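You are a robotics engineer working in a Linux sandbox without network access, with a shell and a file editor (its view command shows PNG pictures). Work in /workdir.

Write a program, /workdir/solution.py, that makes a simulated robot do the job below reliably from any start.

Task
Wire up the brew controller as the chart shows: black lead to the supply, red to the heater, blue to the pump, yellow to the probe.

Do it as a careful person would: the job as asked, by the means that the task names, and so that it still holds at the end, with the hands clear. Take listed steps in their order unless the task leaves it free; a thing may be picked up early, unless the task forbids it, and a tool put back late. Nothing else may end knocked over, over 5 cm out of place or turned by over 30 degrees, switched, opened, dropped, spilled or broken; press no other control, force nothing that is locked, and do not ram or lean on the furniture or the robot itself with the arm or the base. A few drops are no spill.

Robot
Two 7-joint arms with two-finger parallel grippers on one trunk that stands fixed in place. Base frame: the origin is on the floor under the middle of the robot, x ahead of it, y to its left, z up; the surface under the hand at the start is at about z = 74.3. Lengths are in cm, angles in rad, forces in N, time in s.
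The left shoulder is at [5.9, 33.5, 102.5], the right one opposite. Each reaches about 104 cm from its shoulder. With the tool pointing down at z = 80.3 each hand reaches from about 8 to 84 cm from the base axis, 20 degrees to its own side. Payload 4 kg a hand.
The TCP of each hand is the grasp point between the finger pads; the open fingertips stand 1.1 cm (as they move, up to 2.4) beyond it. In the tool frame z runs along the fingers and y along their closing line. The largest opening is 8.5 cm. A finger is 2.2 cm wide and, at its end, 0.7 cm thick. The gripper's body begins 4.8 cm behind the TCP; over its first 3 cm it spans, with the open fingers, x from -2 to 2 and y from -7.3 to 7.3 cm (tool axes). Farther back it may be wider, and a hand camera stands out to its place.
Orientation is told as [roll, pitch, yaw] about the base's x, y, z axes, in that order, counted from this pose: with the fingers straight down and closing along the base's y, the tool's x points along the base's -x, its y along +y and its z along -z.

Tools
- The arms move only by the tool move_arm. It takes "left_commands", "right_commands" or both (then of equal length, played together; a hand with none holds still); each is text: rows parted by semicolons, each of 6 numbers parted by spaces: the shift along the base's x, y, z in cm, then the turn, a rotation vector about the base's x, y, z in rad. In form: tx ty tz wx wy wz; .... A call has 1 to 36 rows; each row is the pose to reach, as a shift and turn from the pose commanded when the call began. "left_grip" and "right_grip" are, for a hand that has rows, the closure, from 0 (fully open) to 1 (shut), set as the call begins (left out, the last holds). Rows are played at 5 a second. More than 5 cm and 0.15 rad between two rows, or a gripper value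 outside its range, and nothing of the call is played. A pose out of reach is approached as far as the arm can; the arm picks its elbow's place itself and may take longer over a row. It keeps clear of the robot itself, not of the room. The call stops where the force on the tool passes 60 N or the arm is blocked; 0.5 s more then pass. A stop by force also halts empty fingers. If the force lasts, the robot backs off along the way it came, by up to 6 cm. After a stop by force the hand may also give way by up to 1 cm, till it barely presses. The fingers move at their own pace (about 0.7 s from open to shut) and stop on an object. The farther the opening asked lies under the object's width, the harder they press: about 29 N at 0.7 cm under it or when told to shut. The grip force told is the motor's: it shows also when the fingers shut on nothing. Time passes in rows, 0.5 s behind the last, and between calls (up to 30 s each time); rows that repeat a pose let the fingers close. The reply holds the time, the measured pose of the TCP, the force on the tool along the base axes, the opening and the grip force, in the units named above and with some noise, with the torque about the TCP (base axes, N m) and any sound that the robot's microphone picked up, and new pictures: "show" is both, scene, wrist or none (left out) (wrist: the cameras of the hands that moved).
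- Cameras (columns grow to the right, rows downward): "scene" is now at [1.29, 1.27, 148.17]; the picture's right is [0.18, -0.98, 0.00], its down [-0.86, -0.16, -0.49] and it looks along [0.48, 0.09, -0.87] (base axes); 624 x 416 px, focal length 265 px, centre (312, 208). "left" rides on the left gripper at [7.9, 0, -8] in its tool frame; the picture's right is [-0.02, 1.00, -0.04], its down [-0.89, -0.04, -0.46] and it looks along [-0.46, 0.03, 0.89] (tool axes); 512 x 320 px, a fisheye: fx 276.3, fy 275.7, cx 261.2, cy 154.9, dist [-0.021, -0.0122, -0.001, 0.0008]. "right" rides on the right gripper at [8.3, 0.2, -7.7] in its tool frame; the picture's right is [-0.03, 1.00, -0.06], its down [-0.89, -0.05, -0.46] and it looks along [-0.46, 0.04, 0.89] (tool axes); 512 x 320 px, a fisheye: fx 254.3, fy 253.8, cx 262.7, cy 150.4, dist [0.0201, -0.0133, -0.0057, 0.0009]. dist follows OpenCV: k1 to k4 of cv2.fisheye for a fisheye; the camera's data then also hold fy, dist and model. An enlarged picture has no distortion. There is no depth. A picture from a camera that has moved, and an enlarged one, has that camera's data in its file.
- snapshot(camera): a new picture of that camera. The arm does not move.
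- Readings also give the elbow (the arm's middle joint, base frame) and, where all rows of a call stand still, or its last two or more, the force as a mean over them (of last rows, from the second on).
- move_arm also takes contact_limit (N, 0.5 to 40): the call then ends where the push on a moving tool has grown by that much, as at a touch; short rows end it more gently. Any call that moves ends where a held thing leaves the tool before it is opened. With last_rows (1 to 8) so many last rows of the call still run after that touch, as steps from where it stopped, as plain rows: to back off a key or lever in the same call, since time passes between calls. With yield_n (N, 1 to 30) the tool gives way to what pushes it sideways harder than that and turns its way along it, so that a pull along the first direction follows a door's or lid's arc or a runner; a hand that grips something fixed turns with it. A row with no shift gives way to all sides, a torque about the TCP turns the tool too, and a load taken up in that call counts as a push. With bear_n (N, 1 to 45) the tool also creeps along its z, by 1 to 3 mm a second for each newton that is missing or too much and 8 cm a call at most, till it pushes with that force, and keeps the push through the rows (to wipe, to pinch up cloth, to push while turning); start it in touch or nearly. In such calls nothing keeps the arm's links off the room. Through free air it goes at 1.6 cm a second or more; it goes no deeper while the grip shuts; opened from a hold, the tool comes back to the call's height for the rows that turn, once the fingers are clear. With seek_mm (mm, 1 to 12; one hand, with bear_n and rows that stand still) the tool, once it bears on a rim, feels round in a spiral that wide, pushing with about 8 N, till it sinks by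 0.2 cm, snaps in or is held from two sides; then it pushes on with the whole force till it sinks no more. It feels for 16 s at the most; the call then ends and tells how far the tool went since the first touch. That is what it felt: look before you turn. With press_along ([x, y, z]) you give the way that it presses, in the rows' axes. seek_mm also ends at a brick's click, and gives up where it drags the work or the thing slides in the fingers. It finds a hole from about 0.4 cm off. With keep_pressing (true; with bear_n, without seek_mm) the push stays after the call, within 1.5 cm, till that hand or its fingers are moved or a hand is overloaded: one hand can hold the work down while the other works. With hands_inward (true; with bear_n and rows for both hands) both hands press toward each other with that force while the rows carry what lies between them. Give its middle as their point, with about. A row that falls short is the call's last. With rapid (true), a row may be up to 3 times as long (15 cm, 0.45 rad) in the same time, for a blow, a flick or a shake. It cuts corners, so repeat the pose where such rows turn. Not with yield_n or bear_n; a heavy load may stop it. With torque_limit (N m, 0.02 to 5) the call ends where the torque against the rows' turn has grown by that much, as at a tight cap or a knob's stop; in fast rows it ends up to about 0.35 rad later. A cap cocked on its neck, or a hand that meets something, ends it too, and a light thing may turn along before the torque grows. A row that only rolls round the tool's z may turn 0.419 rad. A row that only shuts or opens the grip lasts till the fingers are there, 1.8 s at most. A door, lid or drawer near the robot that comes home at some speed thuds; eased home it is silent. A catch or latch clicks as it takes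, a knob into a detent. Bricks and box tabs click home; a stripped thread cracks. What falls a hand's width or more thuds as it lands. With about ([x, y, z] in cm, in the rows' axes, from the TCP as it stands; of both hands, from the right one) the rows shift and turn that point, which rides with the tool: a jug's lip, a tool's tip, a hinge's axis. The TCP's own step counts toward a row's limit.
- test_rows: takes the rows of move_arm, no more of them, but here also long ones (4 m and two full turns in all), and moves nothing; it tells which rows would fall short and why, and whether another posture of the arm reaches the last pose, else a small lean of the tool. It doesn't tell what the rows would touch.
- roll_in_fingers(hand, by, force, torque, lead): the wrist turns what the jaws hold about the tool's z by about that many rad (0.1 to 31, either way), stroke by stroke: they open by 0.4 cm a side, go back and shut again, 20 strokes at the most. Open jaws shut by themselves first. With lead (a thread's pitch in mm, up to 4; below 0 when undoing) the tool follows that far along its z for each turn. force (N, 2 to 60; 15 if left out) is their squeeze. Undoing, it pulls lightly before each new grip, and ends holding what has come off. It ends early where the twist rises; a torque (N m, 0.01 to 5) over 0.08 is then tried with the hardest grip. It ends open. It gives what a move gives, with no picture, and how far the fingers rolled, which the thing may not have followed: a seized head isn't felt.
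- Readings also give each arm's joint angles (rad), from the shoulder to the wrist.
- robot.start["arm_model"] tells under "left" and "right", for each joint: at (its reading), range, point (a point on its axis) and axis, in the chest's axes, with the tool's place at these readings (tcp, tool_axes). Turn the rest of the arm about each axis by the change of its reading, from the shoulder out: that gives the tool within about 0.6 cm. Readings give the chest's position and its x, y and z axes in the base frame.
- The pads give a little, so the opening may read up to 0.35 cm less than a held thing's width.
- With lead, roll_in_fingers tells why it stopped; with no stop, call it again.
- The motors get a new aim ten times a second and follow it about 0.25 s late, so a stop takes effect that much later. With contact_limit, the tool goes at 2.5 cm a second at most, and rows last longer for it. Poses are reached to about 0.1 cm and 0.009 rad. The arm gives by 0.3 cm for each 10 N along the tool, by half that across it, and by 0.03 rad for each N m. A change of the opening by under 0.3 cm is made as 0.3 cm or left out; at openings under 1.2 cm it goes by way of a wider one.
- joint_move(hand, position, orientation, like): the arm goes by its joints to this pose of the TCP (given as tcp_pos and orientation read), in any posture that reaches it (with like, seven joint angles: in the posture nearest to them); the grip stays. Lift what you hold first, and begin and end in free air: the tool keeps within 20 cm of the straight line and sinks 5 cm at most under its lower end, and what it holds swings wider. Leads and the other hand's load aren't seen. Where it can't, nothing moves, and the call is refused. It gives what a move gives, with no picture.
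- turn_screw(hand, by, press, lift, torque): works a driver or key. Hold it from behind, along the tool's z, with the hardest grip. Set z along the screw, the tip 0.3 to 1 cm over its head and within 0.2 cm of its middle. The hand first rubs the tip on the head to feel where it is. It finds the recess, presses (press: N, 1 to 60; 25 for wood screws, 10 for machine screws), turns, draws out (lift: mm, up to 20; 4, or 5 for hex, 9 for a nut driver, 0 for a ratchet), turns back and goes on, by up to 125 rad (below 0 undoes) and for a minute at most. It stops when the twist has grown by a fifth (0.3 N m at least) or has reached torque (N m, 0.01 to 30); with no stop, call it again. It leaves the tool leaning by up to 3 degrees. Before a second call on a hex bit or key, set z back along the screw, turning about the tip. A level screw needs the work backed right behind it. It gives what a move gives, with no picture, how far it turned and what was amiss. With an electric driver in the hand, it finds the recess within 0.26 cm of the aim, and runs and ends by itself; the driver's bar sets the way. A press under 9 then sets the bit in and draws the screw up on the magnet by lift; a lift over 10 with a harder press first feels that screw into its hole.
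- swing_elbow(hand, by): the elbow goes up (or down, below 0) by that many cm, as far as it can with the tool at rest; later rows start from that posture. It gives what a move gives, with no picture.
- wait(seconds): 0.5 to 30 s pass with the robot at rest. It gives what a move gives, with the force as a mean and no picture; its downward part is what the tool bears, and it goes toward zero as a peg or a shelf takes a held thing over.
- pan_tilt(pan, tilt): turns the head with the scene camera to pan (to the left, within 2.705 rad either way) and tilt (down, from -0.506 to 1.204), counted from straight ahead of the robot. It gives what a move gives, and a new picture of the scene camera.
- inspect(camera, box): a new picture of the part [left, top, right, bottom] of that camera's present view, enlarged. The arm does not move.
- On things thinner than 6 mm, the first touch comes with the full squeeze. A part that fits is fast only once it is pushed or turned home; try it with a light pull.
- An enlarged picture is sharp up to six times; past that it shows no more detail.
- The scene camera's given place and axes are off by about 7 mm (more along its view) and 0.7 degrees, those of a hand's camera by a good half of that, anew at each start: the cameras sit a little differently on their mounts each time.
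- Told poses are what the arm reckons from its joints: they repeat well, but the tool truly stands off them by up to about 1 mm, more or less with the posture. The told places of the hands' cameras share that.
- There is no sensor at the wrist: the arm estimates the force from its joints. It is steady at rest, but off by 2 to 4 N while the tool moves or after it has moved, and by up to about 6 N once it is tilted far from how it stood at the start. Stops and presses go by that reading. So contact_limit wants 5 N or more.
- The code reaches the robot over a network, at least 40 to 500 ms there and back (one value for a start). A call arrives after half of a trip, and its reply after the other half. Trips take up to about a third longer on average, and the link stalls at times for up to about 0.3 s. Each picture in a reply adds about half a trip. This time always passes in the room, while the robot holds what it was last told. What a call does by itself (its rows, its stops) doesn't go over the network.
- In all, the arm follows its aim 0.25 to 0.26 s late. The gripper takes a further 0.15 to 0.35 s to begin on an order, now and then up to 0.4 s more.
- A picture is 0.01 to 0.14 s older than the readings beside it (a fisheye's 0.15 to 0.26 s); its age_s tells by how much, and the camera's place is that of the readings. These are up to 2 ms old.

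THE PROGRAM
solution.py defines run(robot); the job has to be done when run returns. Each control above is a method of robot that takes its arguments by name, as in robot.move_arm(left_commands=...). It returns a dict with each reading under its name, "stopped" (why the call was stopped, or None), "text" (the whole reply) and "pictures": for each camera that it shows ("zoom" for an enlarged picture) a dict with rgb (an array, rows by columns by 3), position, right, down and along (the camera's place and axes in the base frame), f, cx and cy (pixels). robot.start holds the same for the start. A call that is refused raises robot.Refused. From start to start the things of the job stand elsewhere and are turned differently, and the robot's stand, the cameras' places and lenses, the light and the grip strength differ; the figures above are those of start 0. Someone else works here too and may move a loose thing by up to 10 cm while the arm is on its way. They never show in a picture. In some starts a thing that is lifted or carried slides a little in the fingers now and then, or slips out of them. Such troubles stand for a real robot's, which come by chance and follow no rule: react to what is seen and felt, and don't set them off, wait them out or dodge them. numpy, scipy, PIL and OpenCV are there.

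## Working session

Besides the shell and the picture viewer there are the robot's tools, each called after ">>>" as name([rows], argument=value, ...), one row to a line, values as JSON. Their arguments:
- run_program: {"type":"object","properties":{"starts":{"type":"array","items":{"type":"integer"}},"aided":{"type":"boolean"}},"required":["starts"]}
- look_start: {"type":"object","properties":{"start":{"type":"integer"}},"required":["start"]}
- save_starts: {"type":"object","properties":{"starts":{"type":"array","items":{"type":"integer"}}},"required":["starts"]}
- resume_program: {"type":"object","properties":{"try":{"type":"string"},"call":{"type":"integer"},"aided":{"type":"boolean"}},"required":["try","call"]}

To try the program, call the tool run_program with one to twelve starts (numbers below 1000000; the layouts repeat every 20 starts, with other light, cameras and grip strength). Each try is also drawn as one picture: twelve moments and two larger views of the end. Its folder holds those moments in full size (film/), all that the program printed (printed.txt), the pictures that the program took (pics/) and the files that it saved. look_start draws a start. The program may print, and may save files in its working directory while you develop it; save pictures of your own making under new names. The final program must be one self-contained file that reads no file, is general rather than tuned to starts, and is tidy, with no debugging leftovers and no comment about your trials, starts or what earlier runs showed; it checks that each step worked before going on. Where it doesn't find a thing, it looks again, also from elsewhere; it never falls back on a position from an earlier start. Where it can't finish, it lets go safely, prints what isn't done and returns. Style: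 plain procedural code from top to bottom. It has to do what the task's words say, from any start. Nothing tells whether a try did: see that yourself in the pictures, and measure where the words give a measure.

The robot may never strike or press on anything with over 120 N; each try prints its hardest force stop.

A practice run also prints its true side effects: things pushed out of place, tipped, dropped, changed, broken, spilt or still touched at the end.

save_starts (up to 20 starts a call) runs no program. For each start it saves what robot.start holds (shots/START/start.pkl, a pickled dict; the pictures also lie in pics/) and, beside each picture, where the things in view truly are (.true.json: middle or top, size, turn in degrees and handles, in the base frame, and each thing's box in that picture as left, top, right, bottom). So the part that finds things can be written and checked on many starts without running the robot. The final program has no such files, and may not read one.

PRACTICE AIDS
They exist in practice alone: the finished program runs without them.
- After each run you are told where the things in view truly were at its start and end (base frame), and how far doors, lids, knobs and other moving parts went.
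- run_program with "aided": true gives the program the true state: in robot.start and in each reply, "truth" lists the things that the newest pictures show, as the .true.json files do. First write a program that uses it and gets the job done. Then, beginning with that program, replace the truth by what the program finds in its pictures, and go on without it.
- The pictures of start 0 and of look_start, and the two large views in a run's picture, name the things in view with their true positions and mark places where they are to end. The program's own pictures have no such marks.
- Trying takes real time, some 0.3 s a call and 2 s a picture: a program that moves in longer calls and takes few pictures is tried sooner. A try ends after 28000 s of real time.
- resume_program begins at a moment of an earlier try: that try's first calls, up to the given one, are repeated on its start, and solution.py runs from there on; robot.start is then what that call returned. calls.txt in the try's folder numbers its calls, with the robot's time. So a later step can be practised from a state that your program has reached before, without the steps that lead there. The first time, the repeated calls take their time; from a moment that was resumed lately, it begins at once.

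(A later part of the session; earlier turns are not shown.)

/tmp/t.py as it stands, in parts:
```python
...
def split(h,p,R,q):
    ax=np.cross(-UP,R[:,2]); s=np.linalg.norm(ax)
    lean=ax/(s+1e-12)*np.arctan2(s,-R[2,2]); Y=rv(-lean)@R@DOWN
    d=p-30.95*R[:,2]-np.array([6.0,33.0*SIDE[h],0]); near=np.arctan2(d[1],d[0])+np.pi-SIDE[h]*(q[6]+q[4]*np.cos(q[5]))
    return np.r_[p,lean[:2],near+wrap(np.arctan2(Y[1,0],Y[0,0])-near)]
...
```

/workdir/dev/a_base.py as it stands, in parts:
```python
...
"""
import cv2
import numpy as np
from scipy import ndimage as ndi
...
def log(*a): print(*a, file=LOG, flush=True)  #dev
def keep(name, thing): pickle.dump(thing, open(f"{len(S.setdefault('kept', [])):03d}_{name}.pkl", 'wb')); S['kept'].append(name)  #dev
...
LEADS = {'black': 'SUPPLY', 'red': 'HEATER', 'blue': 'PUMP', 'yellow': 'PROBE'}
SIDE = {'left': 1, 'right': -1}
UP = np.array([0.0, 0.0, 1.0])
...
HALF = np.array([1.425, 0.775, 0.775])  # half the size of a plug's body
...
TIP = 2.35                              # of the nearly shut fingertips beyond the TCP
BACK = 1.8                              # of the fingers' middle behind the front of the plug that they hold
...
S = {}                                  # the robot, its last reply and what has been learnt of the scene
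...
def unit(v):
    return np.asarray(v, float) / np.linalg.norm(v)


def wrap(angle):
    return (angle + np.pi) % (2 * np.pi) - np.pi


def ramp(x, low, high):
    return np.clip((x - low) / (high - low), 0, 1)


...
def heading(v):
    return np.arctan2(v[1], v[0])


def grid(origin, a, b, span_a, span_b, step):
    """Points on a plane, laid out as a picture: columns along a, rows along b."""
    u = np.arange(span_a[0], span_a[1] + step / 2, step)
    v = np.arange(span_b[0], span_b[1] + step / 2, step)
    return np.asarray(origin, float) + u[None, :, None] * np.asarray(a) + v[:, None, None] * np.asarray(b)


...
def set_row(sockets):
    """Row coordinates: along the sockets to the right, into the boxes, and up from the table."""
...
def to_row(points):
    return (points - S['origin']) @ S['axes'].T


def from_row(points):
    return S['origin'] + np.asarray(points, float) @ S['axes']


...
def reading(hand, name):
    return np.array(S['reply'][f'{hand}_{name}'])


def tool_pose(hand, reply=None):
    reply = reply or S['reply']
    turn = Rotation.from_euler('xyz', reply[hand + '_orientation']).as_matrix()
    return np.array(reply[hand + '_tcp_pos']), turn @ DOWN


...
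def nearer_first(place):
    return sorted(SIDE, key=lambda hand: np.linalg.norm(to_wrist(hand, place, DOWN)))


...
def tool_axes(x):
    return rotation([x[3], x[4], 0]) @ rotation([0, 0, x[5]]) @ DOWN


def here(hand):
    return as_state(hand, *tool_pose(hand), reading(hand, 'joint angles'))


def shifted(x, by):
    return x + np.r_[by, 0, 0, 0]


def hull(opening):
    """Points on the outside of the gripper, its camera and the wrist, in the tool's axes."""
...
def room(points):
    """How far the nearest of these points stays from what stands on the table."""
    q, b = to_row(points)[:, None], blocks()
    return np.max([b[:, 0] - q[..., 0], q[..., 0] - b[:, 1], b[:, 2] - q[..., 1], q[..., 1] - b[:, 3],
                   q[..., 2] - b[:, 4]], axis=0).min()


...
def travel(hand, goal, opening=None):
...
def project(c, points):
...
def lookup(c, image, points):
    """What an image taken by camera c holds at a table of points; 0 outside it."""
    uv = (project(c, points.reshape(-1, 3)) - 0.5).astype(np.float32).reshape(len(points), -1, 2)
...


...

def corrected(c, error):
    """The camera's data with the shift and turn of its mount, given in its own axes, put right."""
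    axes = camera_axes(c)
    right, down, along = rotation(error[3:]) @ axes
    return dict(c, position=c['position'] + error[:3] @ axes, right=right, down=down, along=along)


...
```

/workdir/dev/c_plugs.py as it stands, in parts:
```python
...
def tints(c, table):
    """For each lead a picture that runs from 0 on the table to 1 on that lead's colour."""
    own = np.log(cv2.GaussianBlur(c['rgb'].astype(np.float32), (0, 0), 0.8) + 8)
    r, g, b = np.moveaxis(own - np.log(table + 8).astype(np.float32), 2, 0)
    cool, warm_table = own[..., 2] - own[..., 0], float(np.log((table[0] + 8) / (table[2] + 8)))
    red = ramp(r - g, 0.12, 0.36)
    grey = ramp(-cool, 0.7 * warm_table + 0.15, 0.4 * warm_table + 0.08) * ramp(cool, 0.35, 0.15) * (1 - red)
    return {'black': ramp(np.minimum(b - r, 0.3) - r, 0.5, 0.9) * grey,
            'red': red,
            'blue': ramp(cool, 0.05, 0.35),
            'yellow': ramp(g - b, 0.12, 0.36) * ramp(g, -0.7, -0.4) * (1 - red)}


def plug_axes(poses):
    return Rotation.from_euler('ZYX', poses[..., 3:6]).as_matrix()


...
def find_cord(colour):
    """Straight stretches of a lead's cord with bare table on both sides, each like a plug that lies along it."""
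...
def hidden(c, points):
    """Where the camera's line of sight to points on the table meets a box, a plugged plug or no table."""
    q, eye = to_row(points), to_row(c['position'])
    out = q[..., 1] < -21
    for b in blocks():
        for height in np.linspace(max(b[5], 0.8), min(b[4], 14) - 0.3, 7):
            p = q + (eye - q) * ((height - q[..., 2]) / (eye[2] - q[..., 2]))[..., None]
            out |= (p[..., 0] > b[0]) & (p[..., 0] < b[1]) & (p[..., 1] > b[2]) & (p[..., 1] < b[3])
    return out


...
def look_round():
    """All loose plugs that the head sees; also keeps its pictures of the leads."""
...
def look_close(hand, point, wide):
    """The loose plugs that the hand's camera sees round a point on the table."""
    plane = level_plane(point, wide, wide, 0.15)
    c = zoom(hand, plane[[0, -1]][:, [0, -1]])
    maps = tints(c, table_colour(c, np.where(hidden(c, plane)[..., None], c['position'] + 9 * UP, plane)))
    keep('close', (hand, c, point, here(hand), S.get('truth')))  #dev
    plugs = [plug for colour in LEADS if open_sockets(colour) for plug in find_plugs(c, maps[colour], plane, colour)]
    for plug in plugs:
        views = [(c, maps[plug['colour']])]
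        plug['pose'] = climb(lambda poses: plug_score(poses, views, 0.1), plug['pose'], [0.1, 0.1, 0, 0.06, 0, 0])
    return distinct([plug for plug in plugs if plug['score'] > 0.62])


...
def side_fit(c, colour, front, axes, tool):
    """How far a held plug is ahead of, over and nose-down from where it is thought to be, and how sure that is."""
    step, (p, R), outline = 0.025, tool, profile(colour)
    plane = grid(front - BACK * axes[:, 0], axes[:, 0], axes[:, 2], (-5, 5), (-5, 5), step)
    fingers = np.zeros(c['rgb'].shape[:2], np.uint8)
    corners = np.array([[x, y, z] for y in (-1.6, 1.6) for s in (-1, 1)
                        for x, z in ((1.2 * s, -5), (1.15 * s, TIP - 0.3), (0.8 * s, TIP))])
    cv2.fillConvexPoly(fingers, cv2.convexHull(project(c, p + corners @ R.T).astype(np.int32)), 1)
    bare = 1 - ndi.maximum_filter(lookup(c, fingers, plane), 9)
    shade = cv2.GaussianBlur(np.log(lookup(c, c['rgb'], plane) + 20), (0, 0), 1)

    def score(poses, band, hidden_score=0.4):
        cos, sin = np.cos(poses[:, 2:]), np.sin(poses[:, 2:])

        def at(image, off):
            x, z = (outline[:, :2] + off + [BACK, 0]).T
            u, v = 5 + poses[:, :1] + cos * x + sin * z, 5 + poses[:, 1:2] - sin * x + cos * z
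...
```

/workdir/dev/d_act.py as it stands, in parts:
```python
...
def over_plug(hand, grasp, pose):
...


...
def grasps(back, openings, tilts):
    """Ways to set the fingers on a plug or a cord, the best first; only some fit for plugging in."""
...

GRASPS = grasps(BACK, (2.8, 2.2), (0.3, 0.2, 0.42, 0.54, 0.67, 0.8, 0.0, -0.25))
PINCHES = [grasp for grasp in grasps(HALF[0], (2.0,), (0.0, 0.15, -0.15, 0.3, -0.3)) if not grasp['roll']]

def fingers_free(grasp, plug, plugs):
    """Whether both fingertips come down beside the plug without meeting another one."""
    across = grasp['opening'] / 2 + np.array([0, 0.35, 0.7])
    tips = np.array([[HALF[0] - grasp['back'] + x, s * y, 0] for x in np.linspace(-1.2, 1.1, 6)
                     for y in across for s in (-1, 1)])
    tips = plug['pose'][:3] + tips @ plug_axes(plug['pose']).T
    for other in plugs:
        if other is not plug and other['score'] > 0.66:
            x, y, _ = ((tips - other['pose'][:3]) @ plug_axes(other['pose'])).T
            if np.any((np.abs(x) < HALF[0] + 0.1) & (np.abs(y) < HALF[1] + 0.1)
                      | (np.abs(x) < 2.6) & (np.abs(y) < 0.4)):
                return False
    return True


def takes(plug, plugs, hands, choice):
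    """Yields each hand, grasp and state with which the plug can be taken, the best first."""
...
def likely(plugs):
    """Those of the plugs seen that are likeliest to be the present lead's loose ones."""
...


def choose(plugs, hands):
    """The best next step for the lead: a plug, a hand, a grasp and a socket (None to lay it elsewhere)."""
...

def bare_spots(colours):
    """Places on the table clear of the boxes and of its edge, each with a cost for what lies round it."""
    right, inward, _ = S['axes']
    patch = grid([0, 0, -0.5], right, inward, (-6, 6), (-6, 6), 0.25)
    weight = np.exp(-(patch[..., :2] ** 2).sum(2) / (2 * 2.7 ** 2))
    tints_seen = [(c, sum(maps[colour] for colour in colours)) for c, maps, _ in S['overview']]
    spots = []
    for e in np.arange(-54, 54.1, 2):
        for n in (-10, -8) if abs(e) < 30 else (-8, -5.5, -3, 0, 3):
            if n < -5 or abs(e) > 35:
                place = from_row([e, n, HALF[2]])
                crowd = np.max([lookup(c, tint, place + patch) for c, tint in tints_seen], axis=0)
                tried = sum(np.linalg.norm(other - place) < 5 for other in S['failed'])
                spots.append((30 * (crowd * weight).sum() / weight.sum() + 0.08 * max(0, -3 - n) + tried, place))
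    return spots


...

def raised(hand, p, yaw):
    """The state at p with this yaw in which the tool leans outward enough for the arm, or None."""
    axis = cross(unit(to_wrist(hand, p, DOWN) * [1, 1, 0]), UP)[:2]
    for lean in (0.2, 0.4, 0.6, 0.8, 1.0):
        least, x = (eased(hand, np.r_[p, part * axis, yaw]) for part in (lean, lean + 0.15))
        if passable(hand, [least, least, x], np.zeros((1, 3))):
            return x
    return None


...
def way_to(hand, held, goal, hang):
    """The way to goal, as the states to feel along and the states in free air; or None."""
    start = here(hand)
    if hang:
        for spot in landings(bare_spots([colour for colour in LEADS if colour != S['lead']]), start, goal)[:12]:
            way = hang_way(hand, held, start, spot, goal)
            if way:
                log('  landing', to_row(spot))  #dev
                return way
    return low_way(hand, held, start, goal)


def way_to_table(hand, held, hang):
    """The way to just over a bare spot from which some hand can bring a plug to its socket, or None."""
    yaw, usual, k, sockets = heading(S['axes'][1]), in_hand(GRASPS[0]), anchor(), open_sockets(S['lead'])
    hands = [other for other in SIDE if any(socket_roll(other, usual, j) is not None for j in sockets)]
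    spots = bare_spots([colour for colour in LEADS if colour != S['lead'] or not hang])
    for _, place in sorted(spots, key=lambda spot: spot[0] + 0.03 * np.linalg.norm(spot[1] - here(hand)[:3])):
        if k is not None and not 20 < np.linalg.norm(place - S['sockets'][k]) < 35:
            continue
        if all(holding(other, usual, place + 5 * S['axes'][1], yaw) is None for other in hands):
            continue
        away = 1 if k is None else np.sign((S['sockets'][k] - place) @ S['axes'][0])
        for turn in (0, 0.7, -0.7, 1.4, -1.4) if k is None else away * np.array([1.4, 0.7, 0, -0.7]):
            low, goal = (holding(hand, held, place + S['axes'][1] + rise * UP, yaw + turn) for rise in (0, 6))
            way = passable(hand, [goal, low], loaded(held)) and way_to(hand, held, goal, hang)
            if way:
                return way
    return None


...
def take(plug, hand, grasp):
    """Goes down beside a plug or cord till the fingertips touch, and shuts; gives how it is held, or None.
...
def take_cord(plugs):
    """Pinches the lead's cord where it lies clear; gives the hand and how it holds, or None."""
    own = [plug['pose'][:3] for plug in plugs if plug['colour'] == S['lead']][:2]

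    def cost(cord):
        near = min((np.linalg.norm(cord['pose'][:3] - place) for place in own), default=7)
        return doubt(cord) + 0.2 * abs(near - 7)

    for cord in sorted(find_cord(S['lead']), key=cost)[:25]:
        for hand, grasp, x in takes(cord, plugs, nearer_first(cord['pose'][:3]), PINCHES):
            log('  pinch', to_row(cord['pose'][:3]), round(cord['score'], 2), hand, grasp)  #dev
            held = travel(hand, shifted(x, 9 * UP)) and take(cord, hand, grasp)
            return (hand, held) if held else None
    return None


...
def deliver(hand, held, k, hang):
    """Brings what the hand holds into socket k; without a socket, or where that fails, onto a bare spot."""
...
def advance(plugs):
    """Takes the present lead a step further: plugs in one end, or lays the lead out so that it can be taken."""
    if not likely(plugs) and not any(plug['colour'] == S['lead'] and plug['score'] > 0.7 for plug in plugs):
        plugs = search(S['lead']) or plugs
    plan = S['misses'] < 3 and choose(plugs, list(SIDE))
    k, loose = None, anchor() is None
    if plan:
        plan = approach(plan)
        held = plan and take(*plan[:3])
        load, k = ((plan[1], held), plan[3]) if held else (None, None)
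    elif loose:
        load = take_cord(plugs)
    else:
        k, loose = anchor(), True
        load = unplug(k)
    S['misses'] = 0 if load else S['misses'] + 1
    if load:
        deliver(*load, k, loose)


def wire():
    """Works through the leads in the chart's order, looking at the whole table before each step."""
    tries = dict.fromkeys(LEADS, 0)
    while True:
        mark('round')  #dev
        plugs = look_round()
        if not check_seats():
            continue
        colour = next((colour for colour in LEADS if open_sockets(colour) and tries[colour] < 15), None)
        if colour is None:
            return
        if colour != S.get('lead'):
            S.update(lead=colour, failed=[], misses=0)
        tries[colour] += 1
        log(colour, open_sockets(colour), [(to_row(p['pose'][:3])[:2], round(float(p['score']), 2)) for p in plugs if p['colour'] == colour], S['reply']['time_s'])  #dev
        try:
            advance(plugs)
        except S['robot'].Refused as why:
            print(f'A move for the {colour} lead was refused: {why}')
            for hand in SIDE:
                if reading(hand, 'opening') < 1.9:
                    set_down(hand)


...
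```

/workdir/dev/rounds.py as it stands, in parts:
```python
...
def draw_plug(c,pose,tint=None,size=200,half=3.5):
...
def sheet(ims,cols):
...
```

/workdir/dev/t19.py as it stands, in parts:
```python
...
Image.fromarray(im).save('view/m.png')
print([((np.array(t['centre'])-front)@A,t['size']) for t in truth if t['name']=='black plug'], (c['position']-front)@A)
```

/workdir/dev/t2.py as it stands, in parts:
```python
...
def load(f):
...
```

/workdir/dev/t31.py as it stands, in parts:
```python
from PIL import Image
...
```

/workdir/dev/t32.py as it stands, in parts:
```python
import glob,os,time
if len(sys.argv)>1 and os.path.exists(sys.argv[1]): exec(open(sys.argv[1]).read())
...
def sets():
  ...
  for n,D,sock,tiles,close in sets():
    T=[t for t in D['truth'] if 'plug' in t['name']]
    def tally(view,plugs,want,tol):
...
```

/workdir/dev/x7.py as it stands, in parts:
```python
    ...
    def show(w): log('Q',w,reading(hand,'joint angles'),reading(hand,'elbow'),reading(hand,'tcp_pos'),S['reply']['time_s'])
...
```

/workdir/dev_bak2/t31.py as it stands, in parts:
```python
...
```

View /workdir/view/m.png

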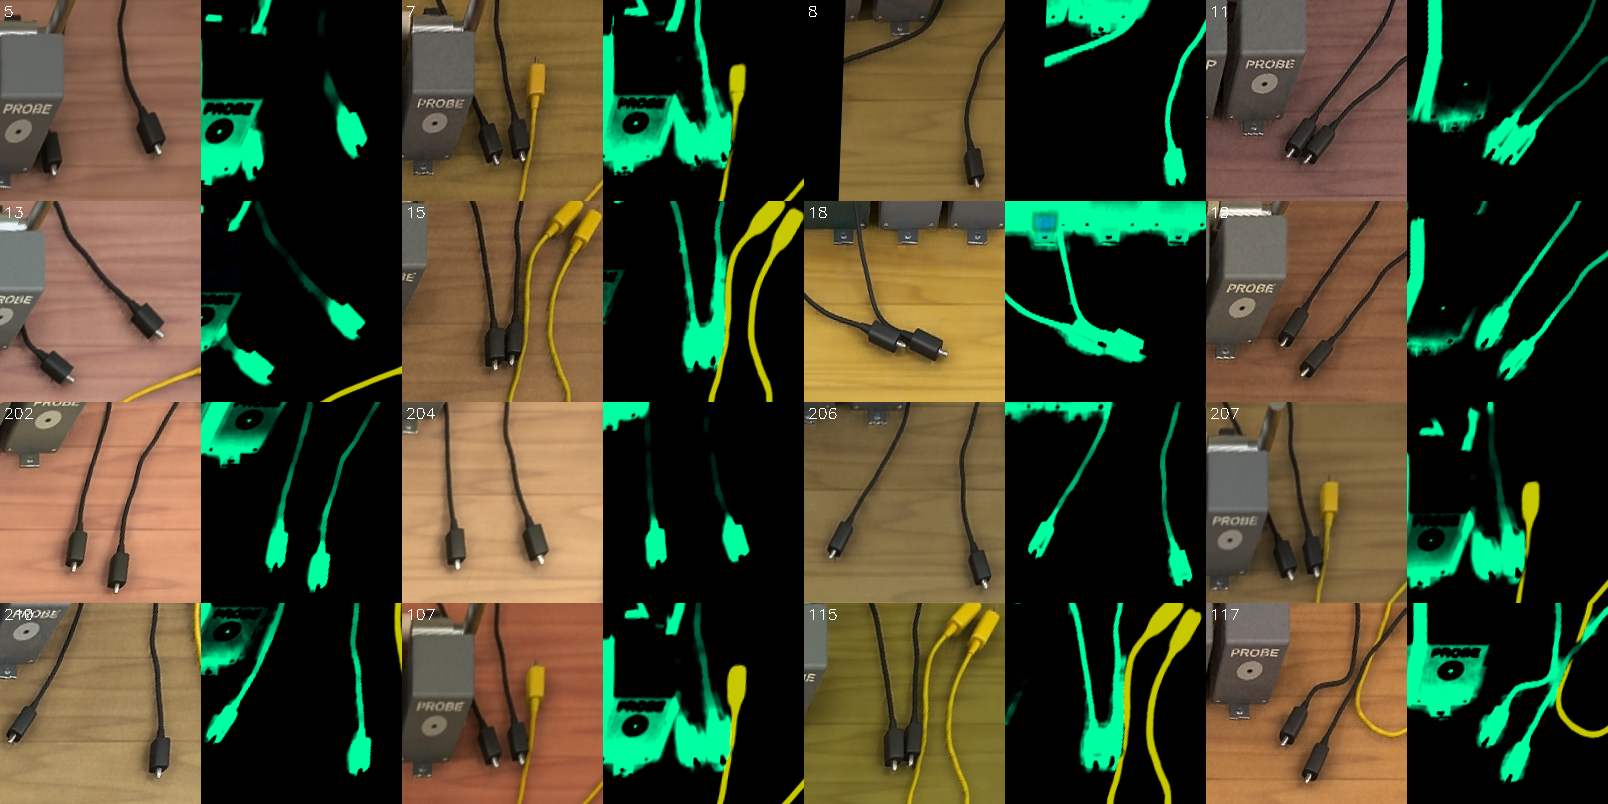

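```bash
cd /workdir && cat > dev/v2.py <<'E'
V=eval(os.environ.get('V','{}'))
if 'only' in V: LEADS={k:LEADS[k] for k in V['only']}
def tints(c, table):
    own, soft = (np.log(cv2.GaussianBlur(c['rgb'].astype(np.float32), (0, 0), blur) + 8) for blur in (0.8, 2))
    r, g, b = np.moveaxis(own - np.log(table + 8).astype(np.float32), 2, 0)
    cool, warm_table = own[..., 2] - own[..., 0], float(np.log((table[0] + 8) / (table[2] + 8)))
    red, blue = ramp(r - g, *V.get('r',(0.12, 0.36))), ramp(cool, 0.05, 0.35)
    grey = ramp(-cool, 0.7 * warm_table + 0.15, 0.4 * warm_table + 0.08) * ramp(cool, 0.35, 0.15) * (1 - red)
    thin = ramp(cv2.morphologyEx(g, cv2.MORPH_BLACKHAT, np.ones((V.get('k',9),)*2)), *V.get('t',(0.3, 0.55)))
    thin = thin * (1 - ndi.maximum_filter(np.maximum(red, blue), 5)) * ramp(r, *V.get('d',(-0.4, -0.6)))
    dark = ramp(np.minimum(b - r, 0.3) - r, 0.5, 0.9)
    return {'black': np.maximum(dark * ndi.maximum_filter(grey * dark ** V.get('p',0), V.get('g',1)), thin),
            'red': red,
            'blue': blue,
            'yellow': ramp(g - b, *V.get('y',(0.12, 0.36))) * ramp(g, -0.7, -0.4) * (1 - red)}
E
export OMP_NUM_THREADS=1; (V="dict(only=['black'])" ./rt dev/t32.py dev/v2.py > /tmp/a.txt & V="dict(only=['black'],g=3,p=1)" ./rt dev/t32.py dev/v2.py > /tmp/b.txt; wait); cat /tmp/a.txt /tmp/b.txt;  (V="dict(only=['red','yellow'],r=(.18,.5),y=(.18,.5))" ./rt dev/t32.py dev/v2.py > /tmp/a.txt & V="dict(only=['black'],k=25,t=(.45,.7))" ./rt dev/t32.py dev/v2.py > /tmp/b.txt; wait); cat /tmp/a.txt /tmp/b.txt
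```

```text
Traceback (most recent call last):
  File "/tmp/t_3805.py", line 1464, in <module>
    tally('head',plugs,lambda t: not hidden(tiles[0],np.array([t['centre']]))[0],1.7)
    ~~~~~^^^^^^^^^^^^^^^^^^^^^^^^^^^^^^^^^^^^^^^^^^^^^^^^^^^^^^^^^^^^^^^^^^^^^^^^^^^^
  File "/tmp/t_3805.py", line 1458, in tally
    R[view,k]['tp'].append((round(float(max([p['score'] for p in m],default=0)),2),n))
    ~^^^^^^^^
KeyError: ('head', 'red')
Traceback (most recent call last):
  File "/tmp/t_3806.py", line 1464, in <module>
    tally('head',plugs,lambda t: not hidden(tiles[0],np.array([t['centre']]))[0],1.7)
    ~~~~~^^^^^^^^^^^^^^^^^^^^^^^^^^^^^^^^^^^^^^^^^^^^^^^^^^^^^^^^^^^^^^^^^^^^^^^^^^^^
  File "/tmp/t_3806.py", line 1458, in tally
    R[view,k]['tp'].append((round(float(max([p['score'] for p in m],default=0)),2),n))
    ~^^^^^^^^
KeyError: ('head', 'red')
Traceback (most recent call last):
  File "/tmp/t_3820.py", line 1464, in <module>
    tally('head',plugs,lambda t: not hidden(tiles[0],np.array([t['centre']]))[0],1.7)
    ~~~~~^^^^^^^^^^^^^^^^^^^^^^^^^^^^^^^^^^^^^^^^^^^^^^^^^^^^^^^^^^^^^^^^^^^^^^^^^^^^
  File "/tmp/t_3820.py", line 1458, in tally
    R[view,k]['tp'].append((round(float(max([p['score'] for p in m],default=0)),2),n))
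    ~^^^^^^^^
KeyError: ('head', 'red')
Traceback (most recent call last):
  File "/tmp/t_3819.py", line 1464, in <module>
    tally('head',plugs,lambda t: not hidden(tiles[0],np.array([t['centre']]))[0],1.7)
    ~~~~~^^^^^^^^^^^^^^^^^^^^^^^^^^^^^^^^^^^^^^^^^^^^^^^^^^^^^^^^^^^^^^^^^^^^^^^^^^^^
  File "/tmp/t_3819.py", line 1458, in tally
    R[view,k]['tp'].append((round(float(max([p['score'] for p in m],default=0)),2),n))
    ~^^^^^^^^
KeyError: ('head', 'black')
```

```bash
cd /workdir && sed -i "s/if 'plug' in t\['name'\]\]/if 'plug' in t['name'] and t['name'].split()[0] in LEADS]/" dev/t32.py
export OMP_NUM_THREADS=1; (V="dict(only=['black'])" ./rt dev/t32.py dev/v2.py > /tmp/a.txt & V="dict(only=['black'],g=3,p=1)" ./rt dev/t32.py dev/v2.py > /tmp/b.txt; wait) 2>&1 | tail -3; cat /tmp/a.txt /tmp/b.txt;  (V="dict(only=['red','yellow'],r=(.18,.5),y=(.18,.5))" ./rt dev/t32.py dev/v2.py > /tmp/a.txt & V="dict(only=['black'],k=25,t=(.45,.7))" ./rt dev/t32.py dev/v2.py > /tmp/b.txt; wait) 2>&1 | tail -3; cat /tmp/a.txt /tmp/b.txt
```

```text
  return _methods._mean(a, axis=axis, dtype=dtype,
numpy/_core/_methods.py:144: RuntimeWarning: invalid value encountered in scalar divide
  ret = ret.dtype.type(ret / rcount)
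head black med 0.91 low 0.0@11 0.0@11 0.0@15 0.0@15 0.0@111 0.0@111 0.0@115 0.0@115 0.0@211 | FP 0.73@206 0.69@211 0.69@115 0.69@15 0.68@111 0.68@11 0.64@107 | err [0.11 0.14 0.02] [0.28 0.46 0.03] | cord 5@107 6@13 6@207 7@7 9@17
close black med 0.92 low 0.0@11 0.0@15 0.0@115 0.0@115 0.62@15 0.64@11 0.73@204 0.76@202 0.77@18 | FP 0.96@111 0.75@201 0.74@201 0.71@108 0.7@116 0.68@208 0.68@206 | err [ 0.18  0.02 -0.  ] [0.11 0.07 0.02] | cord 
head black med 0.93 low 0.0@11 0.0@11 0.0@15 0.0@15 0.0@111 0.0@111 0.0@115 0.0@115 0.0@211 | FP 0.69@206 0.68@15 0.67@211 0.67@115 0.67@111 0.67@11 0.66@201 | err [0.07 0.15 0.02] [0.28 0.45 0.04] | cord 5@107 5@207 6@7 6@13 8@17
close black med 0.93 low 0.0@11 0.0@11 0.0@15 0.0@15 0.0@115 0.62@115 0.75@211 0.76@211 0.77@204 | FP 0.94@111 0.75@206 0.75@201 0.73@116 0.72@108 0.71@201 0.67@117 | err [0.15 0.02 0.  ] [0.15 0.07 0.02] | cord 
  return _methods._mean(a, axis=axis, dtype=dtype,
numpy/_core/_methods.py:144: RuntimeWarning: invalid value encountered in scalar divide
  ret = ret.dtype.type(ret / rcount)
head red med 0.94 low 0.73@114 0.74@114 0.75@14 0.76@14 0.77@10 0.77@10 0.78@210 0.8@115 0.8@210 | FP 0.66@5 0.64@5 0.63@205 0.63@105 0.62@105 0.58@3 0.56@111 | err [0.2  0.01 0.  ] [0.33 0.67 0.03] | cord 10@5 10@19 10@119 12@0 12@15
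head yellow med 0.92 low 0.8@208 0.8@208 0.82@115 0.85@107 0.85@114 0.86@6 0.86@6 0.86@15 0.86@17 | FP 0.57@9 0.56@107 0.56@17 0.55@207 0.55@117 0.55@107 0.55@16 | err [ 0.04 -0.22  0.02] [0.29 0.55 0.03] | cord 7@203 9@3 10@114 10@115 10@119
close red med 0.95 low 0.8@210 0.8@210 0.88@10 0.92@11 0.93@14 0.93@14 0.93@204 0.94@15 0.94@17 | FP  | err [ 0.06 -0.01 -0.  ] [0.09 0.08 0.02] | cord 
close yellow med 0.95 low 0.82@7 0.84@4 0.93@7 0.93@12 0.94@1 0.94@3 0.94@5 0.94@5 0.94@11 | FP  | err [-0.17 -0.01 -0.  ] [0.11 0.08 0.02] | cord 
head black med 0.93 low 0.0@11 0.0@11 0.0@15 0.0@15 0.0@111 0.0@111 0.0@115 0.0@115 0.0@211 | FP 0.72@206 0.71@17 0.67@117 0.67@115 0.67@15 0.65@211 0.65@111 | err [0.1  0.11 0.02] [0.28 0.45 0.06] | cord 4@107 5@7 6@13 6@207 10@5
close black med 0.925 low 0.0@11 0.0@11 0.0@15 0.0@15 0.0@115 0.0@115 0.72@211 0.73@18 0.75@211 | FP 0.94@111 0.75@201 0.73@201 0.72@108 0.7@116 0.68@208 0.68@206 | err [0.17 0.02 0.  ] [0.08 0.07 0.02] | cord 
```

```bash
cd /workdir && python3 - <<'E'
s=open('dev/c_plugs.py').read()
a=s.index("    red = ramp(r - g, 0.12"); b=s.index("def plug_axes")
s=s[:a]+'''    red, blue = ramp(r - g, 0.16, 0.46), ramp(cool, 0.05, 0.35)
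    grey = ramp(-cool, 0.7 * warm_table + 0.15, 0.4 * warm_table + 0.08) * ramp(cool, 0.35, 0.15) * (1 - red)
    dark = ramp(np.minimum(b - r, 0.3) - r, 0.5, 0.9)
    thin = ramp(cv2.morphologyEx(g, cv2.MORPH_BLACKHAT, np.ones((9, 9))), 0.3, 0.55) * ramp(r, -0.4, -0.6)
    thin *= 1 - ndi.maximum_filter(np.maximum(red, blue), 5)      # from afar, a black cord takes on the table's hue
    return {'black': np.maximum(dark * ndi.maximum_filter(grey * dark, 3), thin), 'red': red, 'blue': blue,
            'yellow': ramp(g - b, 0.16, 0.46) * ramp(g, -0.7, -0.4) * (1 - red)}


'''+s[b:]
open('dev/c_plugs.py','w').write(s)
E
cat > dev/t34.py <<'E'
sys.argv.append('lib'); exec(open('dev/t32.py').read()); exec(open('dev/rounds.py').read().split('import glob')[0])
ims=[]
for n,D,sock,tiles,close in sets():
    if n not in (111,206,201,116,108,117,208,11,15,115,211): continue
    set_row(D['sock']); T=[t['centre'] for t in D['truth'] if t['name']=='black plug']
    for c,point in close:
        zoom=lambda *a:c
        for p in look_close('left',point,7.0):
            if p['colour']=='black' and p['score']<0.85:
                im=draw_plug(c,p['pose'],None,200,5); cv2.putText(im,f"{n} {p['score']:.2f}",(3,16),0,0.5,(255,255,255),1); ims.append(im)
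sheet(ims,8)
E
./rt dev/t34.py
```

```text
(no output)
```

View /workdir/view/m.png

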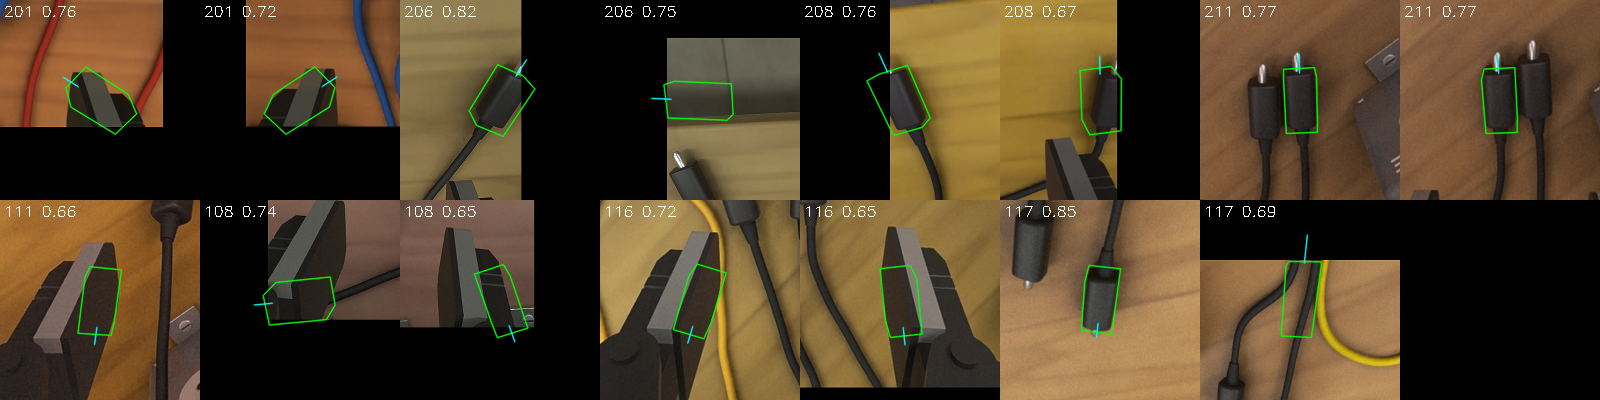

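```bash
cd /workdir && python3 - <<'E'
import re
def sub(f,a,b):
    s=open(f).read(); assert s.count(a)==1,(f,a,s.count(a)); open(f,'w').write(s.replace(a,b))
f='dev/a_base.py'
sub(f,'''def corrected(c, error):''','''def silhouette(c, points):
    """A picture that is 1 where the body spanned by these points would show."""
    outline = cv2.convexHull(project(c, points).clip(-9999, 9999).astype(np.int32))
    return cv2.fillConvexPoly(np.zeros(c['rgb'].shape[:2], np.uint8), outline, 1)


def corrected(c, error):''')
f='dev/c_plugs.py'
sub(f,'''    fingers = np.zeros(c['rgb'].shape[:2], np.uint8)
''','')
sub(f,'''    cv2.fillConvexPoly(fingers, cv2.convexHull(project(c, p + corners @ R.T).astype(np.int32)), 1)
    bare = 1 - ndi.maximum_filter(lookup(c, fingers, plane), 9)''','''    bare = 1 - ndi.maximum_filter(lookup(c, silhouette(c, p + corners @ R.T), plane), 9)''')
sub(f,'''    keep('close', (hand''','''    (p, R), half = tool_pose(hand), reading(hand, 'opening') / 2
    finger = np.array([[x, half + y, z] for x in (-1.3, 1.3) for y, z in ((-0.2, TIP), (1, TIP), (-0.2, -3), (3.5, -3))])
    for side in (-1, 1):
        maps['black'] *= 1 - silhouette(c, p + finger * [1, side, 1] @ R.T)
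    keep('close', (hand''')
sub(f,"    out = q[..., 1] < -21\n","    out = (q[..., 1] < -21) | (np.abs(q[..., 0]) > 66)\n")
f='dev/d_act.py'
s=open(f).read(); a=s.index('def bare_spots'); b=s.index('def raised')
s=s[:a]+'''def spots():
    """Places on the table that are clear of the boxes and of its edge."""
    return [from_row([e, n, HALF[2]]) for e in np.arange(-54, 54.1, 2)
            for n in ((-10, -8) if abs(e) < 30 else (-8, -5.5, -3, 0, 3)) if n < -5 or abs(e) > 35]


def crowding(place, colours, reach):
    """A cost for laying a plug at a place: for the leads round it, the table's edge and trouble met there."""
    right, inward, _ = S['axes']
    patch = grid([0, 0, -0.5], right, inward, (-2.2 * reach, 2.2 * reach), (-2.2 * reach, 2.2 * reach), 0.3)
    weight = np.exp(-(patch[..., :2] ** 2).sum(2) / (2 * reach ** 2))
    c, maps, _ = min(S['overview'], key=lambda view: np.linalg.norm((view[2][0, 0] + view[2][-1, -1]) / 2 - place))
    crowd = lookup(c, sum(maps[colour] for colour in colours), place + patch)
    tried = sum(np.linalg.norm(other - place) < 2 * reach for other in S['failed'])
    return 30 * (crowd * weight).sum() / weight.sum() + 0.08 * max(0, -3 - to_row(place)[1]) + tried


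def landings(start, goal):
    """Spots for the free end of a lead that is lifted at start and laid out straight toward goal, the best first."""
    others = [colour for colour in LEADS if colour != S['lead']]

    def cost(place):
        between = np.linspace(place, np.r_[goal[:2], place[2]], 12)
        far = np.linalg.norm(between[-1] - place)
        if not 22 < far < 41 or room(between) < 4:
            return 99 + abs(far - 35)
        rest = place + 10 * unit(between[-1] - place) - 4 * S['axes'][1]      # the cord draws the plug after it
        return (crowding(rest, others, 4) + 0.07 * abs(far - 35) + 0.04 * np.linalg.norm(place - start[:3])
                + sum(2 * (np.linalg.norm(place - other) < 5) for other in S['landed']))
    return sorted(spots(), key=cost)


'''+s[b:]
open(f,'w').write(s)
sub(f,'''        for spot in landings(bare_spots([colour for colour in LEADS if colour != S['lead']]), start, goal)[:12]:''','''        for spot in landings(start, goal)[:12]:''')
sub(f,'''                log('  landing', to_row(spot))  #dev
''','''                log('  landing', to_row(spot))  #dev
                S['landed'].append(spot)
''')
sub(f,'''    spots = bare_spots([colour for colour in LEADS if colour != S['lead'] or not hang])
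    for _, place in sorted(spots, key=lambda spot: spot[0] + 0.03 * np.linalg.norm(spot[1] - here(hand)[:3])):''','''    colours, start = [colour for colour in LEADS if colour != S['lead'] or not hang], here(hand)[:3]
    for place in sorted(spots(), key=lambda place: crowding(place, colours, 2.7) + 0.03 * np.linalg.norm(place - start)):''')
sub(f,"failed=[], misses=0","failed=[], landed=[], misses=0")
E
cat > dev/t35.py <<'E'
sys.argv.append('lib'); exec(open('dev/t32.py').read())
log=lambda *a:None
for n,D,sock,tiles,close in sets():
    if n>=200: continue
    set_row(sock); zoom=lambda name,P: max(tiles,key=lambda c:-np.linalg.norm(project(c,P.mean((0,1)))[0]/c['rgb'].shape[1::-1]-0.5)); plugs=look_round(); out=f'{n:3d}'
    for k in LEADS:
        S.update(lead=k,failed=[],landed=[]); plan=choose(plugs,list(SIDE))
        ok=[c for c in find_cord(k) if next(takes(c,plugs,list(SIDE),PINCHES),None)]
        out+=f" | {k[:3]} {'-' if not plan else 'L' if plan[3] is None else plan[3]} {len(ok):2d}"
        if plan and plan[3] is not None:
            t0=time.time(); sp=landings(plan[0]['pose'],S['sockets'][plan[3]]-9*S['axes'][1])[0]; out+=' %d,%d'%tuple(to_row(sp)[:2].round())
    print(out,round(time.time()-t0,1))
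E
./rt dev/t35.py
```

```text
  0 | bla 3 14 32,-5 | red 1 12 -48,0 | blu 2 11 -42,-3 | yel 7 17 54,3 0.0
  1 | bla 3 19 32,-6 | red 1 22 -48,3 | blu 2  6 -30,-6 | yel 7 18 54,3 0.0
  2 | bla 3 15 32,-6 | red 1 38 -48,3 | blu 2  7 -44,0 | yel 7 19 54,3 0.0
  3 | bla 3 17 32,-5 | red 1 29 -52,3 | blu 2 13 -44,-8 | yel 7  9 54,3 0.0
  4 | bla 3 53 32,-6 | red 1 14 -50,3 | blu 2 13 -48,-3 | yel 7 29 54,3 0.0
  5 | bla 3  7 36,-3 | red 1  8 -54,0 | blu 2 23 -40,-3 | yel 7 35 54,3 0.0
  6 | bla 3 32 32,-6 | red 1 55 -48,3 | blu 2 11 -30,-5 | yel 7 24 54,3 0.0
  7 | bla L  0 | red 1 32 -52,3 | blu 2 16 -42,-3 | yel 7 40 54,3 0.0
  8 | bla 3 11 32,-6 | red 1 42 -50,3 | blu L  5 | yel 7 14 54,3 0.0
  9 | bla 3 15 32,-5 | red 1 29 -54,0 | blu 2 18 -32,-5 | yel 7 23 54,3 0.0
 10 | bla 3 19 32,-6 | red - 29 | blu 2 15 -42,-8 | yel 7 19 54,3 0.0
 11 | bla 3 14 32,-6 | red 1 18 -48,0 | blu 2 11 -30,-6 | yel 7 15 54,3 0.0
 12 | bla 3  4 32,-5 | red 1 16 -54,0 | blu 2 19 -34,-5 | yel 7 14 54,3 0.0
 13 | bla 3  5 30,-6 | red 1 17 -48,3 | blu 2 12 -42,-5 | yel 7 34 54,3 0.0
 14 | bla 3 24 32,-5 | red - 13 | blu 2  8 -46,0 | yel 7 13 54,3 0.0
 15 | bla 3 19 32,-6 | red 1 10 -48,3 | blu 2  2 -42,-6 | yel - 15 0.6
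 16 | bla 3 18 32,-6 | red 1 16 -50,0 | blu 2 14 -30,-6 | yel 7 28 54,3 0.0
 17 | bla 3  6 32,-6 | red 1 25 -50,3 | blu 2 15 -30,-6 | yel 7 23 54,3 0.0
 18 | bla 3  9 32,-5 | red 1 21 -48,3 | blu -  1 | yel -  6 1.2
 19 | bla 3 11 32,-6 | red 1  8 -54,-6 | blu 2  9 -32,-5 | yel 7 13 54,3 0.0
103 | bla 3 18 32,-5 | red 1 15 -52,3 | blu 2 11 -44,-5 | yel 7 37 54,3 0.0
111 | bla 3 15 32,-6 | red 1 19 -48,3 | blu 2  8 -30,-5 | yel 7 11 54,3 0.0
114 | bla 3  9 32,-6 | red 1 17 -50,3 | blu 2 13 -46,0 | yel 7  9 54,3 0.0
118 | bla 3  8 32,-6 | red 1 31 -48,3 | blu -  1 | yel -  8 1.2
105 | bla 3  4 36,-3 | red 1 10 -54,0 | blu 2 24 -40,-6 | yel 7 24 54,3 0.0
107 | bla L  0 | red 1 19 -52,3 | blu 2 14 -42,-3 | yel 7 46 54,3 0.0
108 | bla 3 16 32,-5 | red 1 19 -50,3 | blu L  9 | yel 7 16 54,3 0.0
112 | bla 3  4 32,-6 | red 1 15 -54,0 | blu 2 23 -34,-6 | yel 7 16 54,3 0.0
115 | bla 3 20 32,-5 | red 1 10 -48,3 | blu 2  3 -42,-3 | yel - 10 0.6
116 | bla 3 16 32,-6 | red 1 15 -50,0 | blu 2 16 -30,-6 | yel 7 13 54,3 0.0
117 | bla 3 13 32,-6 | red 1 22 -50,3 | blu 2 14 -30,-5 | yel 7 28 54,3 0.0
119 | bla 3 15 32,-6 | red 1  7 -54,-6 | blu 2  8 -32,-5 | yel 7 10 54,3 0.0
```

```bash
cd /workdir && cat > dev/t36.py <<'E'
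import glob
run=glob.glob('runs/'+sys.argv[1])[0]; i=int(sys.argv[2]); j=int(sys.argv[3])
mk=sorted(glob.glob(run+'/mark_*.pkl'),key=lambda f:int(f.split('_')[-1][:-4]))[i]
S.update(pickle.load(open(mk,'rb'))[0]); S.update(lead=sys.argv[4],failed=[]); keep=lambda *a:None
hand,c,point,x,truth=pickle.load(open(sorted(glob.glob(run+'/*close.pkl'))[j],'rb')); zoom=lambda *a:c
tool_pose=lambda h,r=None:(x[:3],tool_axes(x)); S['reply'][hand+'_opening']=4.5
plugs=look_close(hand,point,7.0); print([(p['colour'],to_row(p['pose'][:3]),round(wrap(p['pose'][3]-heading(S['axes'][1])),2),round(p['score'],2)) for p in plugs])
for p in likely(plugs):
    print('free',{o:fingers_free(dict(opening=o,back=BACK),p,plugs) for o in (2.8,2.2,2.0)})
    for f in (1,-1):
      for roll in (0,-.15,-.28,-.4):
        out=f'f{f} r{roll}: '
        for t in (-.25,0,.2,.3,.42,.54,.67,.8):
            y=over_plug(hand,dict(back=BACK,facing=f,tilt=t,roll=roll),p['pose'])
            out+='  -- ' if y is None else ' %4.1f'%min(room(y[:3]+h*UP+hull(2.2)@tool_axes(y).T) for h in (0,3,6,9))
        print(out)
E
./rt dev/t36.py 030_start107 0 0 black
```

```text
[('yellow', array([32.63,  6.98,  0.78]), np.float64(-0.04), np.float64(0.97)), ('black', array([28.12,  1.17,  0.78]), np.float64(-2.79), np.float64(0.87)), ('black', array([30.9 ,  1.6 ,  0.78]), np.float64(-2.93), np.float64(0.83))]
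free {2.8: False, 2.2: True, 2.0: True}
f1 r0:  -0.2  --   --   --   --   --   --   -- 
f1 r-0.15:   0.2 -0.4 -0.7 -1.1 -1.8 -4.5  --   -- 
f1 r-0.28:   0.7  0.3 -0.1 -0.7 -1.3 -2.0  --   -- 
f1 r-0.4:   1.5  0.8  0.7  0.5 -0.1  --   --   -- 
f-1 r0:  -0.9 -1.8 -2.0 -1.8 -2.2 -3.2  --   -- 
f-1 r-0.15:  -0.6 -1.6 -1.9 -1.5 -1.9 -4.5  --   -- 
f-1 r-0.28:   0.7 -0.7 -0.9 -1.2 -1.3 -2.0  --   -- 
f-1 r-0.4:   1.5  0.5  0.1 -0.5 -0.2  --   --   -- 
free {2.8: False, 2.2: False, 2.0: True}
f1 r0:   --   --   --   --   --   --   --   -- 
f1 r-0.15:   1.5  1.5  1.3  --   --   --   --   -- 
f1 r-0.28:   2.6  2.3  2.1  1.8  1.1  0.2  --   -- 
f1 r-0.4:   3.8  3.2  2.6  1.7  1.1  --   --   -- 
f-1 r0:   0.7  0.4  0.1 -0.1 -1.9 -2.6  --   -- 
f-1 r-0.15:   1.5  1.5  1.3  1.0  0.6  0.1  --   -- 
f-1 r-0.28:   2.6  2.3  2.1  1.8  1.1  0.2  --   -- 
f-1 r-0.4:   3.8  3.2  2.6  1.7  1.1  --   --   -- 
```

```bash
cd /workdir && grep -m1 'poke' runs/030_start112/log.txt | cut -c1-900; grep -h 'poke' runs/030_start117/log.txt | sed -n 5p | cut -c1-900; grep -h '!!' runs/030*/log.txt runs/028*/log.txt | sed 's/[0-9.]\+/N/g' | cut -c1-150 | sort | uniq -c
```

```text
   poke [0.11 0.07] stuck 0.90/3(1,2;-0.01,-0.02) 0.85/6(2,1;-0.01,-0.02) 0.73/9(3,1;-0.01,-0.01) 0.70/12(3,2;-0.00,-0.02) 0.69/15(2,2;-0.00,-0.02) 0.68/19(3,1;-0.00,-0.02) 0.61/23(3,1;-0.00,-0.02) 0.56/25(2,1;-0.01,-0.02) 0.50/23(-1,-1;-0.01,-0.07) 0.41/25(-0,-1;0.04,-0.03) 0.31/28(2,0;0.01,0.02) 0.27/22(-1,-1;-0.05,-0.02) 0.26/28(2,1;-0.07,-0.02) 0.18/22(-2,-2;-0.03,-0.12) 0.14/30(1,1;-0.01,-0.14) 0.15/23(-1,-3;0.08,-0.05) 0.13/25(-0,-0;0.09,-0.03) 0.06/28(1,0;0.02,0.07) -0.02/19(-2,-1;-0.08,-0.01) -0.02/25(-0,-0;-0.10,-0.02) -0.09/25(-1,-0;-0.04,-0.02) end [-0.2   0.09 -0.7  -0.04 -0.02] [ 0.63  3.55  0.06 -0.04 -0.03]
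   poke [ 0.06 -0.11] home 0.84/3(-1,-0;-0.00,-0.03) 0.76/6(-1,1;-0.01,-0.02) 0.69/10(-2,2;0.00,-0.02) 0.67/15(0,3;-0.01,-0.03) 0.62/18(1,2;-0.01,-0.02) 0.57/22(1,2;0.00,-0.02) 0.53/27(1,5;0.00,-0.03) 0.48/22(2,-1;-0.00,-0.07) 0.47/28(1,1;-0.00,-0.08) 0.45/26(-1,-0;0.04,-0.04) -0.05/18(-2,-2;0.02,0.01) end [0.09 0.06 0.05 0.01 0.01] [0.06 2.75 0.56 0.02 0.01]
     15    !! move_arm None pop
    108    !! move_arm None snap
      1    !! move_arm stopped in row N (left hand): the arm was blocked (hand on something outside); the commanded pose is now the measured one None
     60    !! move_arm stopped in row N (left hand): the force on the tool changed by as much as was asked; the commanded pose now lies on the row's line, as 
     49    !! move_arm stopped in row N (right hand): the force on the tool changed by as much as was asked; the commanded pose now lies on the row's line, as
```

```bash
cd /workdir && cat > /tmp/sub.py <<'E'
def sub(f,a,b):
    f='/workdir/dev/'+{'a':'a_base','b':'b_survey','c':'c_plugs','d':'d_act'}[f]+'.py'
    s=open(f).read(); assert s.count(a)==1,(f,a,s.count(a)); open(f,'w').write(s.replace(a,b))
E
cp /tmp/sub.py dev/sub.py; python3 - <<'E'
exec(open('dev/sub.py').read())
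sub('d',"grasps(BACK, (2.8, 2.2),","grasps(BACK, (2.8, 2.2, 1.9),")
sub('d',"if not grasp['roll']]","if abs(grasp['roll']) < 0.2]")
sub('d',"(np.abs(y) < HALF[1] + 0.1)","(np.abs(y) < HALF[1] + 0.05)")
sub('d','''    for cord in sorted(find_cord(S['lead']), key=cost)[:25]:
        for hand, grasp, x in takes(cord, plugs, nearer_first(cord['pose'][:3]), PINCHES):
            log('  pinch', to_row(cord['pose'][:3]), round(cord['score'], 2), hand, grasp)  #dev
            held = travel(hand, shifted(x, 9 * UP)) and take(cord, hand, grasp)
            return (hand, held) if held else None
    return None
''','''    plans = [(cord, *way) for cord in sorted(find_cord(S['lead']), key=cost)[:25]
             for way in islice(takes(cord, plugs, nearer_first(cord['pose'][:3]), PINCHES), 1)]
    if not plans:
        return None
    cord, hand, grasp, x = min(plans, key=lambda plan: cost(plan[0]) + plan[2]['cost'])
    log('  pinch', to_row(cord['pose'][:3]), round(cord['score'], 2), hand, grasp)  #dev
    if not travel(hand, shifted(x, 9 * UP)):
        S['failed'].append(cord['pose'][:3])
        return None
    held = take(cord, hand, grasp)
    return held and (hand, held)
''')
sub('a',"import cv2\n","from itertools import islice\n\nimport cv2\n")
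sub('d','''    if load:
        deliver(*load, k, loose)
''','''    if load:
        deliver(*load, k, loose)
    elif S['misses'] > 5:
        S.update(failed=[], misses=0)
''')
E
./build; ./rt dev/t35.py | awk 'NR==8||NR==19||NR==26||NR==11||NR==15||NR==16'
```

```text
1456 solution.py
  7 | bla 3  0 30,-5 | red 1 32 -52,3 | blu 2 16 -42,-3 | yel 7 41 54,3 0.0
 10 | bla 3 24 32,-6 | red - 29 | blu 2 16 -42,-8 | yel 7 19 54,3 0.0
 14 | bla 3 24 32,-5 | red 1 13 -50,3 | blu 2  9 -46,0 | yel 7 15 54,3 0.0
 15 | bla 3 23 32,-6 | red 1 12 -48,3 | blu 2  3 -42,-6 | yel - 15 0.7
 18 | bla 3 10 32,-5 | red 1 21 -48,3 | blu -  1 | yel - 11 1.3
107 | bla 3  2 30,-5 | red 1 19 -52,3 | blu 2 14 -42,-3 | yel 7 46 54,3 0.0
```

```bash
cd /workdir && ./lg runs/028_start118 | grep -E 'blue|yellow' | cut -c1-260; ./rt dev/t31.py 028_start118:0:-38 028_start118:0:38 | sed 's/array//g' | head -1
```

```text
#4@161 blue [2, 6] [([-29.77, 1.1 ], 0.77), ([-30.95, 4.28], 0.76)] 446.0 |pinch [-31. 8.8] 0.79 left o2.0 f1 t0.0 r0 |touch -0.28 |width 0.32 -0.28 |landing [-54. 3.] |lay [-38. 2.58 8.55]
#5@181 blue [2, 6] [([-37.21, -1.76], 0.94), ([-46.95, 20.4 ], 0.92)] 506.5 |plan [-37.02 -2.08] -2.85 0.94 left o2.8 f-1 t0.3 r0 2 |T 94 |touch -0.32 |width 1.88 -0.17 |width 1.88 0.23
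#6@197 blue [2, 6] [([-37.29, -1.85], 0.95), ([-46.92, 20.42], 0.94)] 533.7 |plan [-46.53 20.47] 0.05 0.95 left o2.8 f1 t0.42 r0 2 |T 90 |touch -0.34 |width 1.6 -0.19 |landing [-42. -5.5] |side 0.17 0.06 -0.04 0.67 |[0. 0.04] home -0.05/20 max 23
#7@230 blue [6] [([-33.65, -10.73], 0.95)] 624.1 |plan [-33.69 -10.51] 1.5 0.96 left 6 |T 90 |touch -0.32 |width 1.6 -0.17 |side 0.07 -0.01 0.0 0.53 |[-0.01 -0.05] home 0.08/18 max 21
#8@261 yellow [4, 7] [] 704.6 |plan [43.3 8.54] -1.51 0.54 right 7
#9@268 yellow [4, 7] [] 716.2 |plan [25.22 15.26] 1.34 0.94 right o2.8 f1 t0.8 r-0.15 None |T 90 |touch -0.27 |width 1.6 -0.12 |landing [16. -10.] |lay [36. 0.06 8.85]
#10@291 yellow [4, 7] [([35.66, 3.14], 0.94), ([20.29, -11.03], 0.93)] 791.4 |plan [20.16 -11.08] 1.71 0.94 right 7 |T 90 |touch -0.32 |width 1.6 -0.17 |landing [54. 3.] |side -0.16 0.06 -0.0 0.63 |[-0.02 -0.07] home 0.18/22 max 22
#11@328 yellow [4] [([47.19, -3.02], 0.94), ([34.99, -15.98], 0.77)] 887.5 |plan [47.3 -3.18] -1.4 0.94 right 4 |T 90 |touch -0.26 |width 1.6 -0.11 |side -0.14 0.12 0.0 0.56 |[0.04 -0.03] home 0.21/19 max 21
028_start118:0:-38 [('red', ([-40.,  12.]), 0.94), ('black', ([ 16., -12.]), 0.89), ('red', ([-45.,  14.]), 0.86), ('blue', ([-30.,   1.]), 0.77), ('black', ([ 12., -11.]), 0.76), ('blue', ([-31.,   4.]), 0.75), ('black', ([-29.,   5.]), 0.54), ('yellow', ([43.,  9.]), 0.52), ('blue', ([-29.,  14.]), 0.51)]
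```

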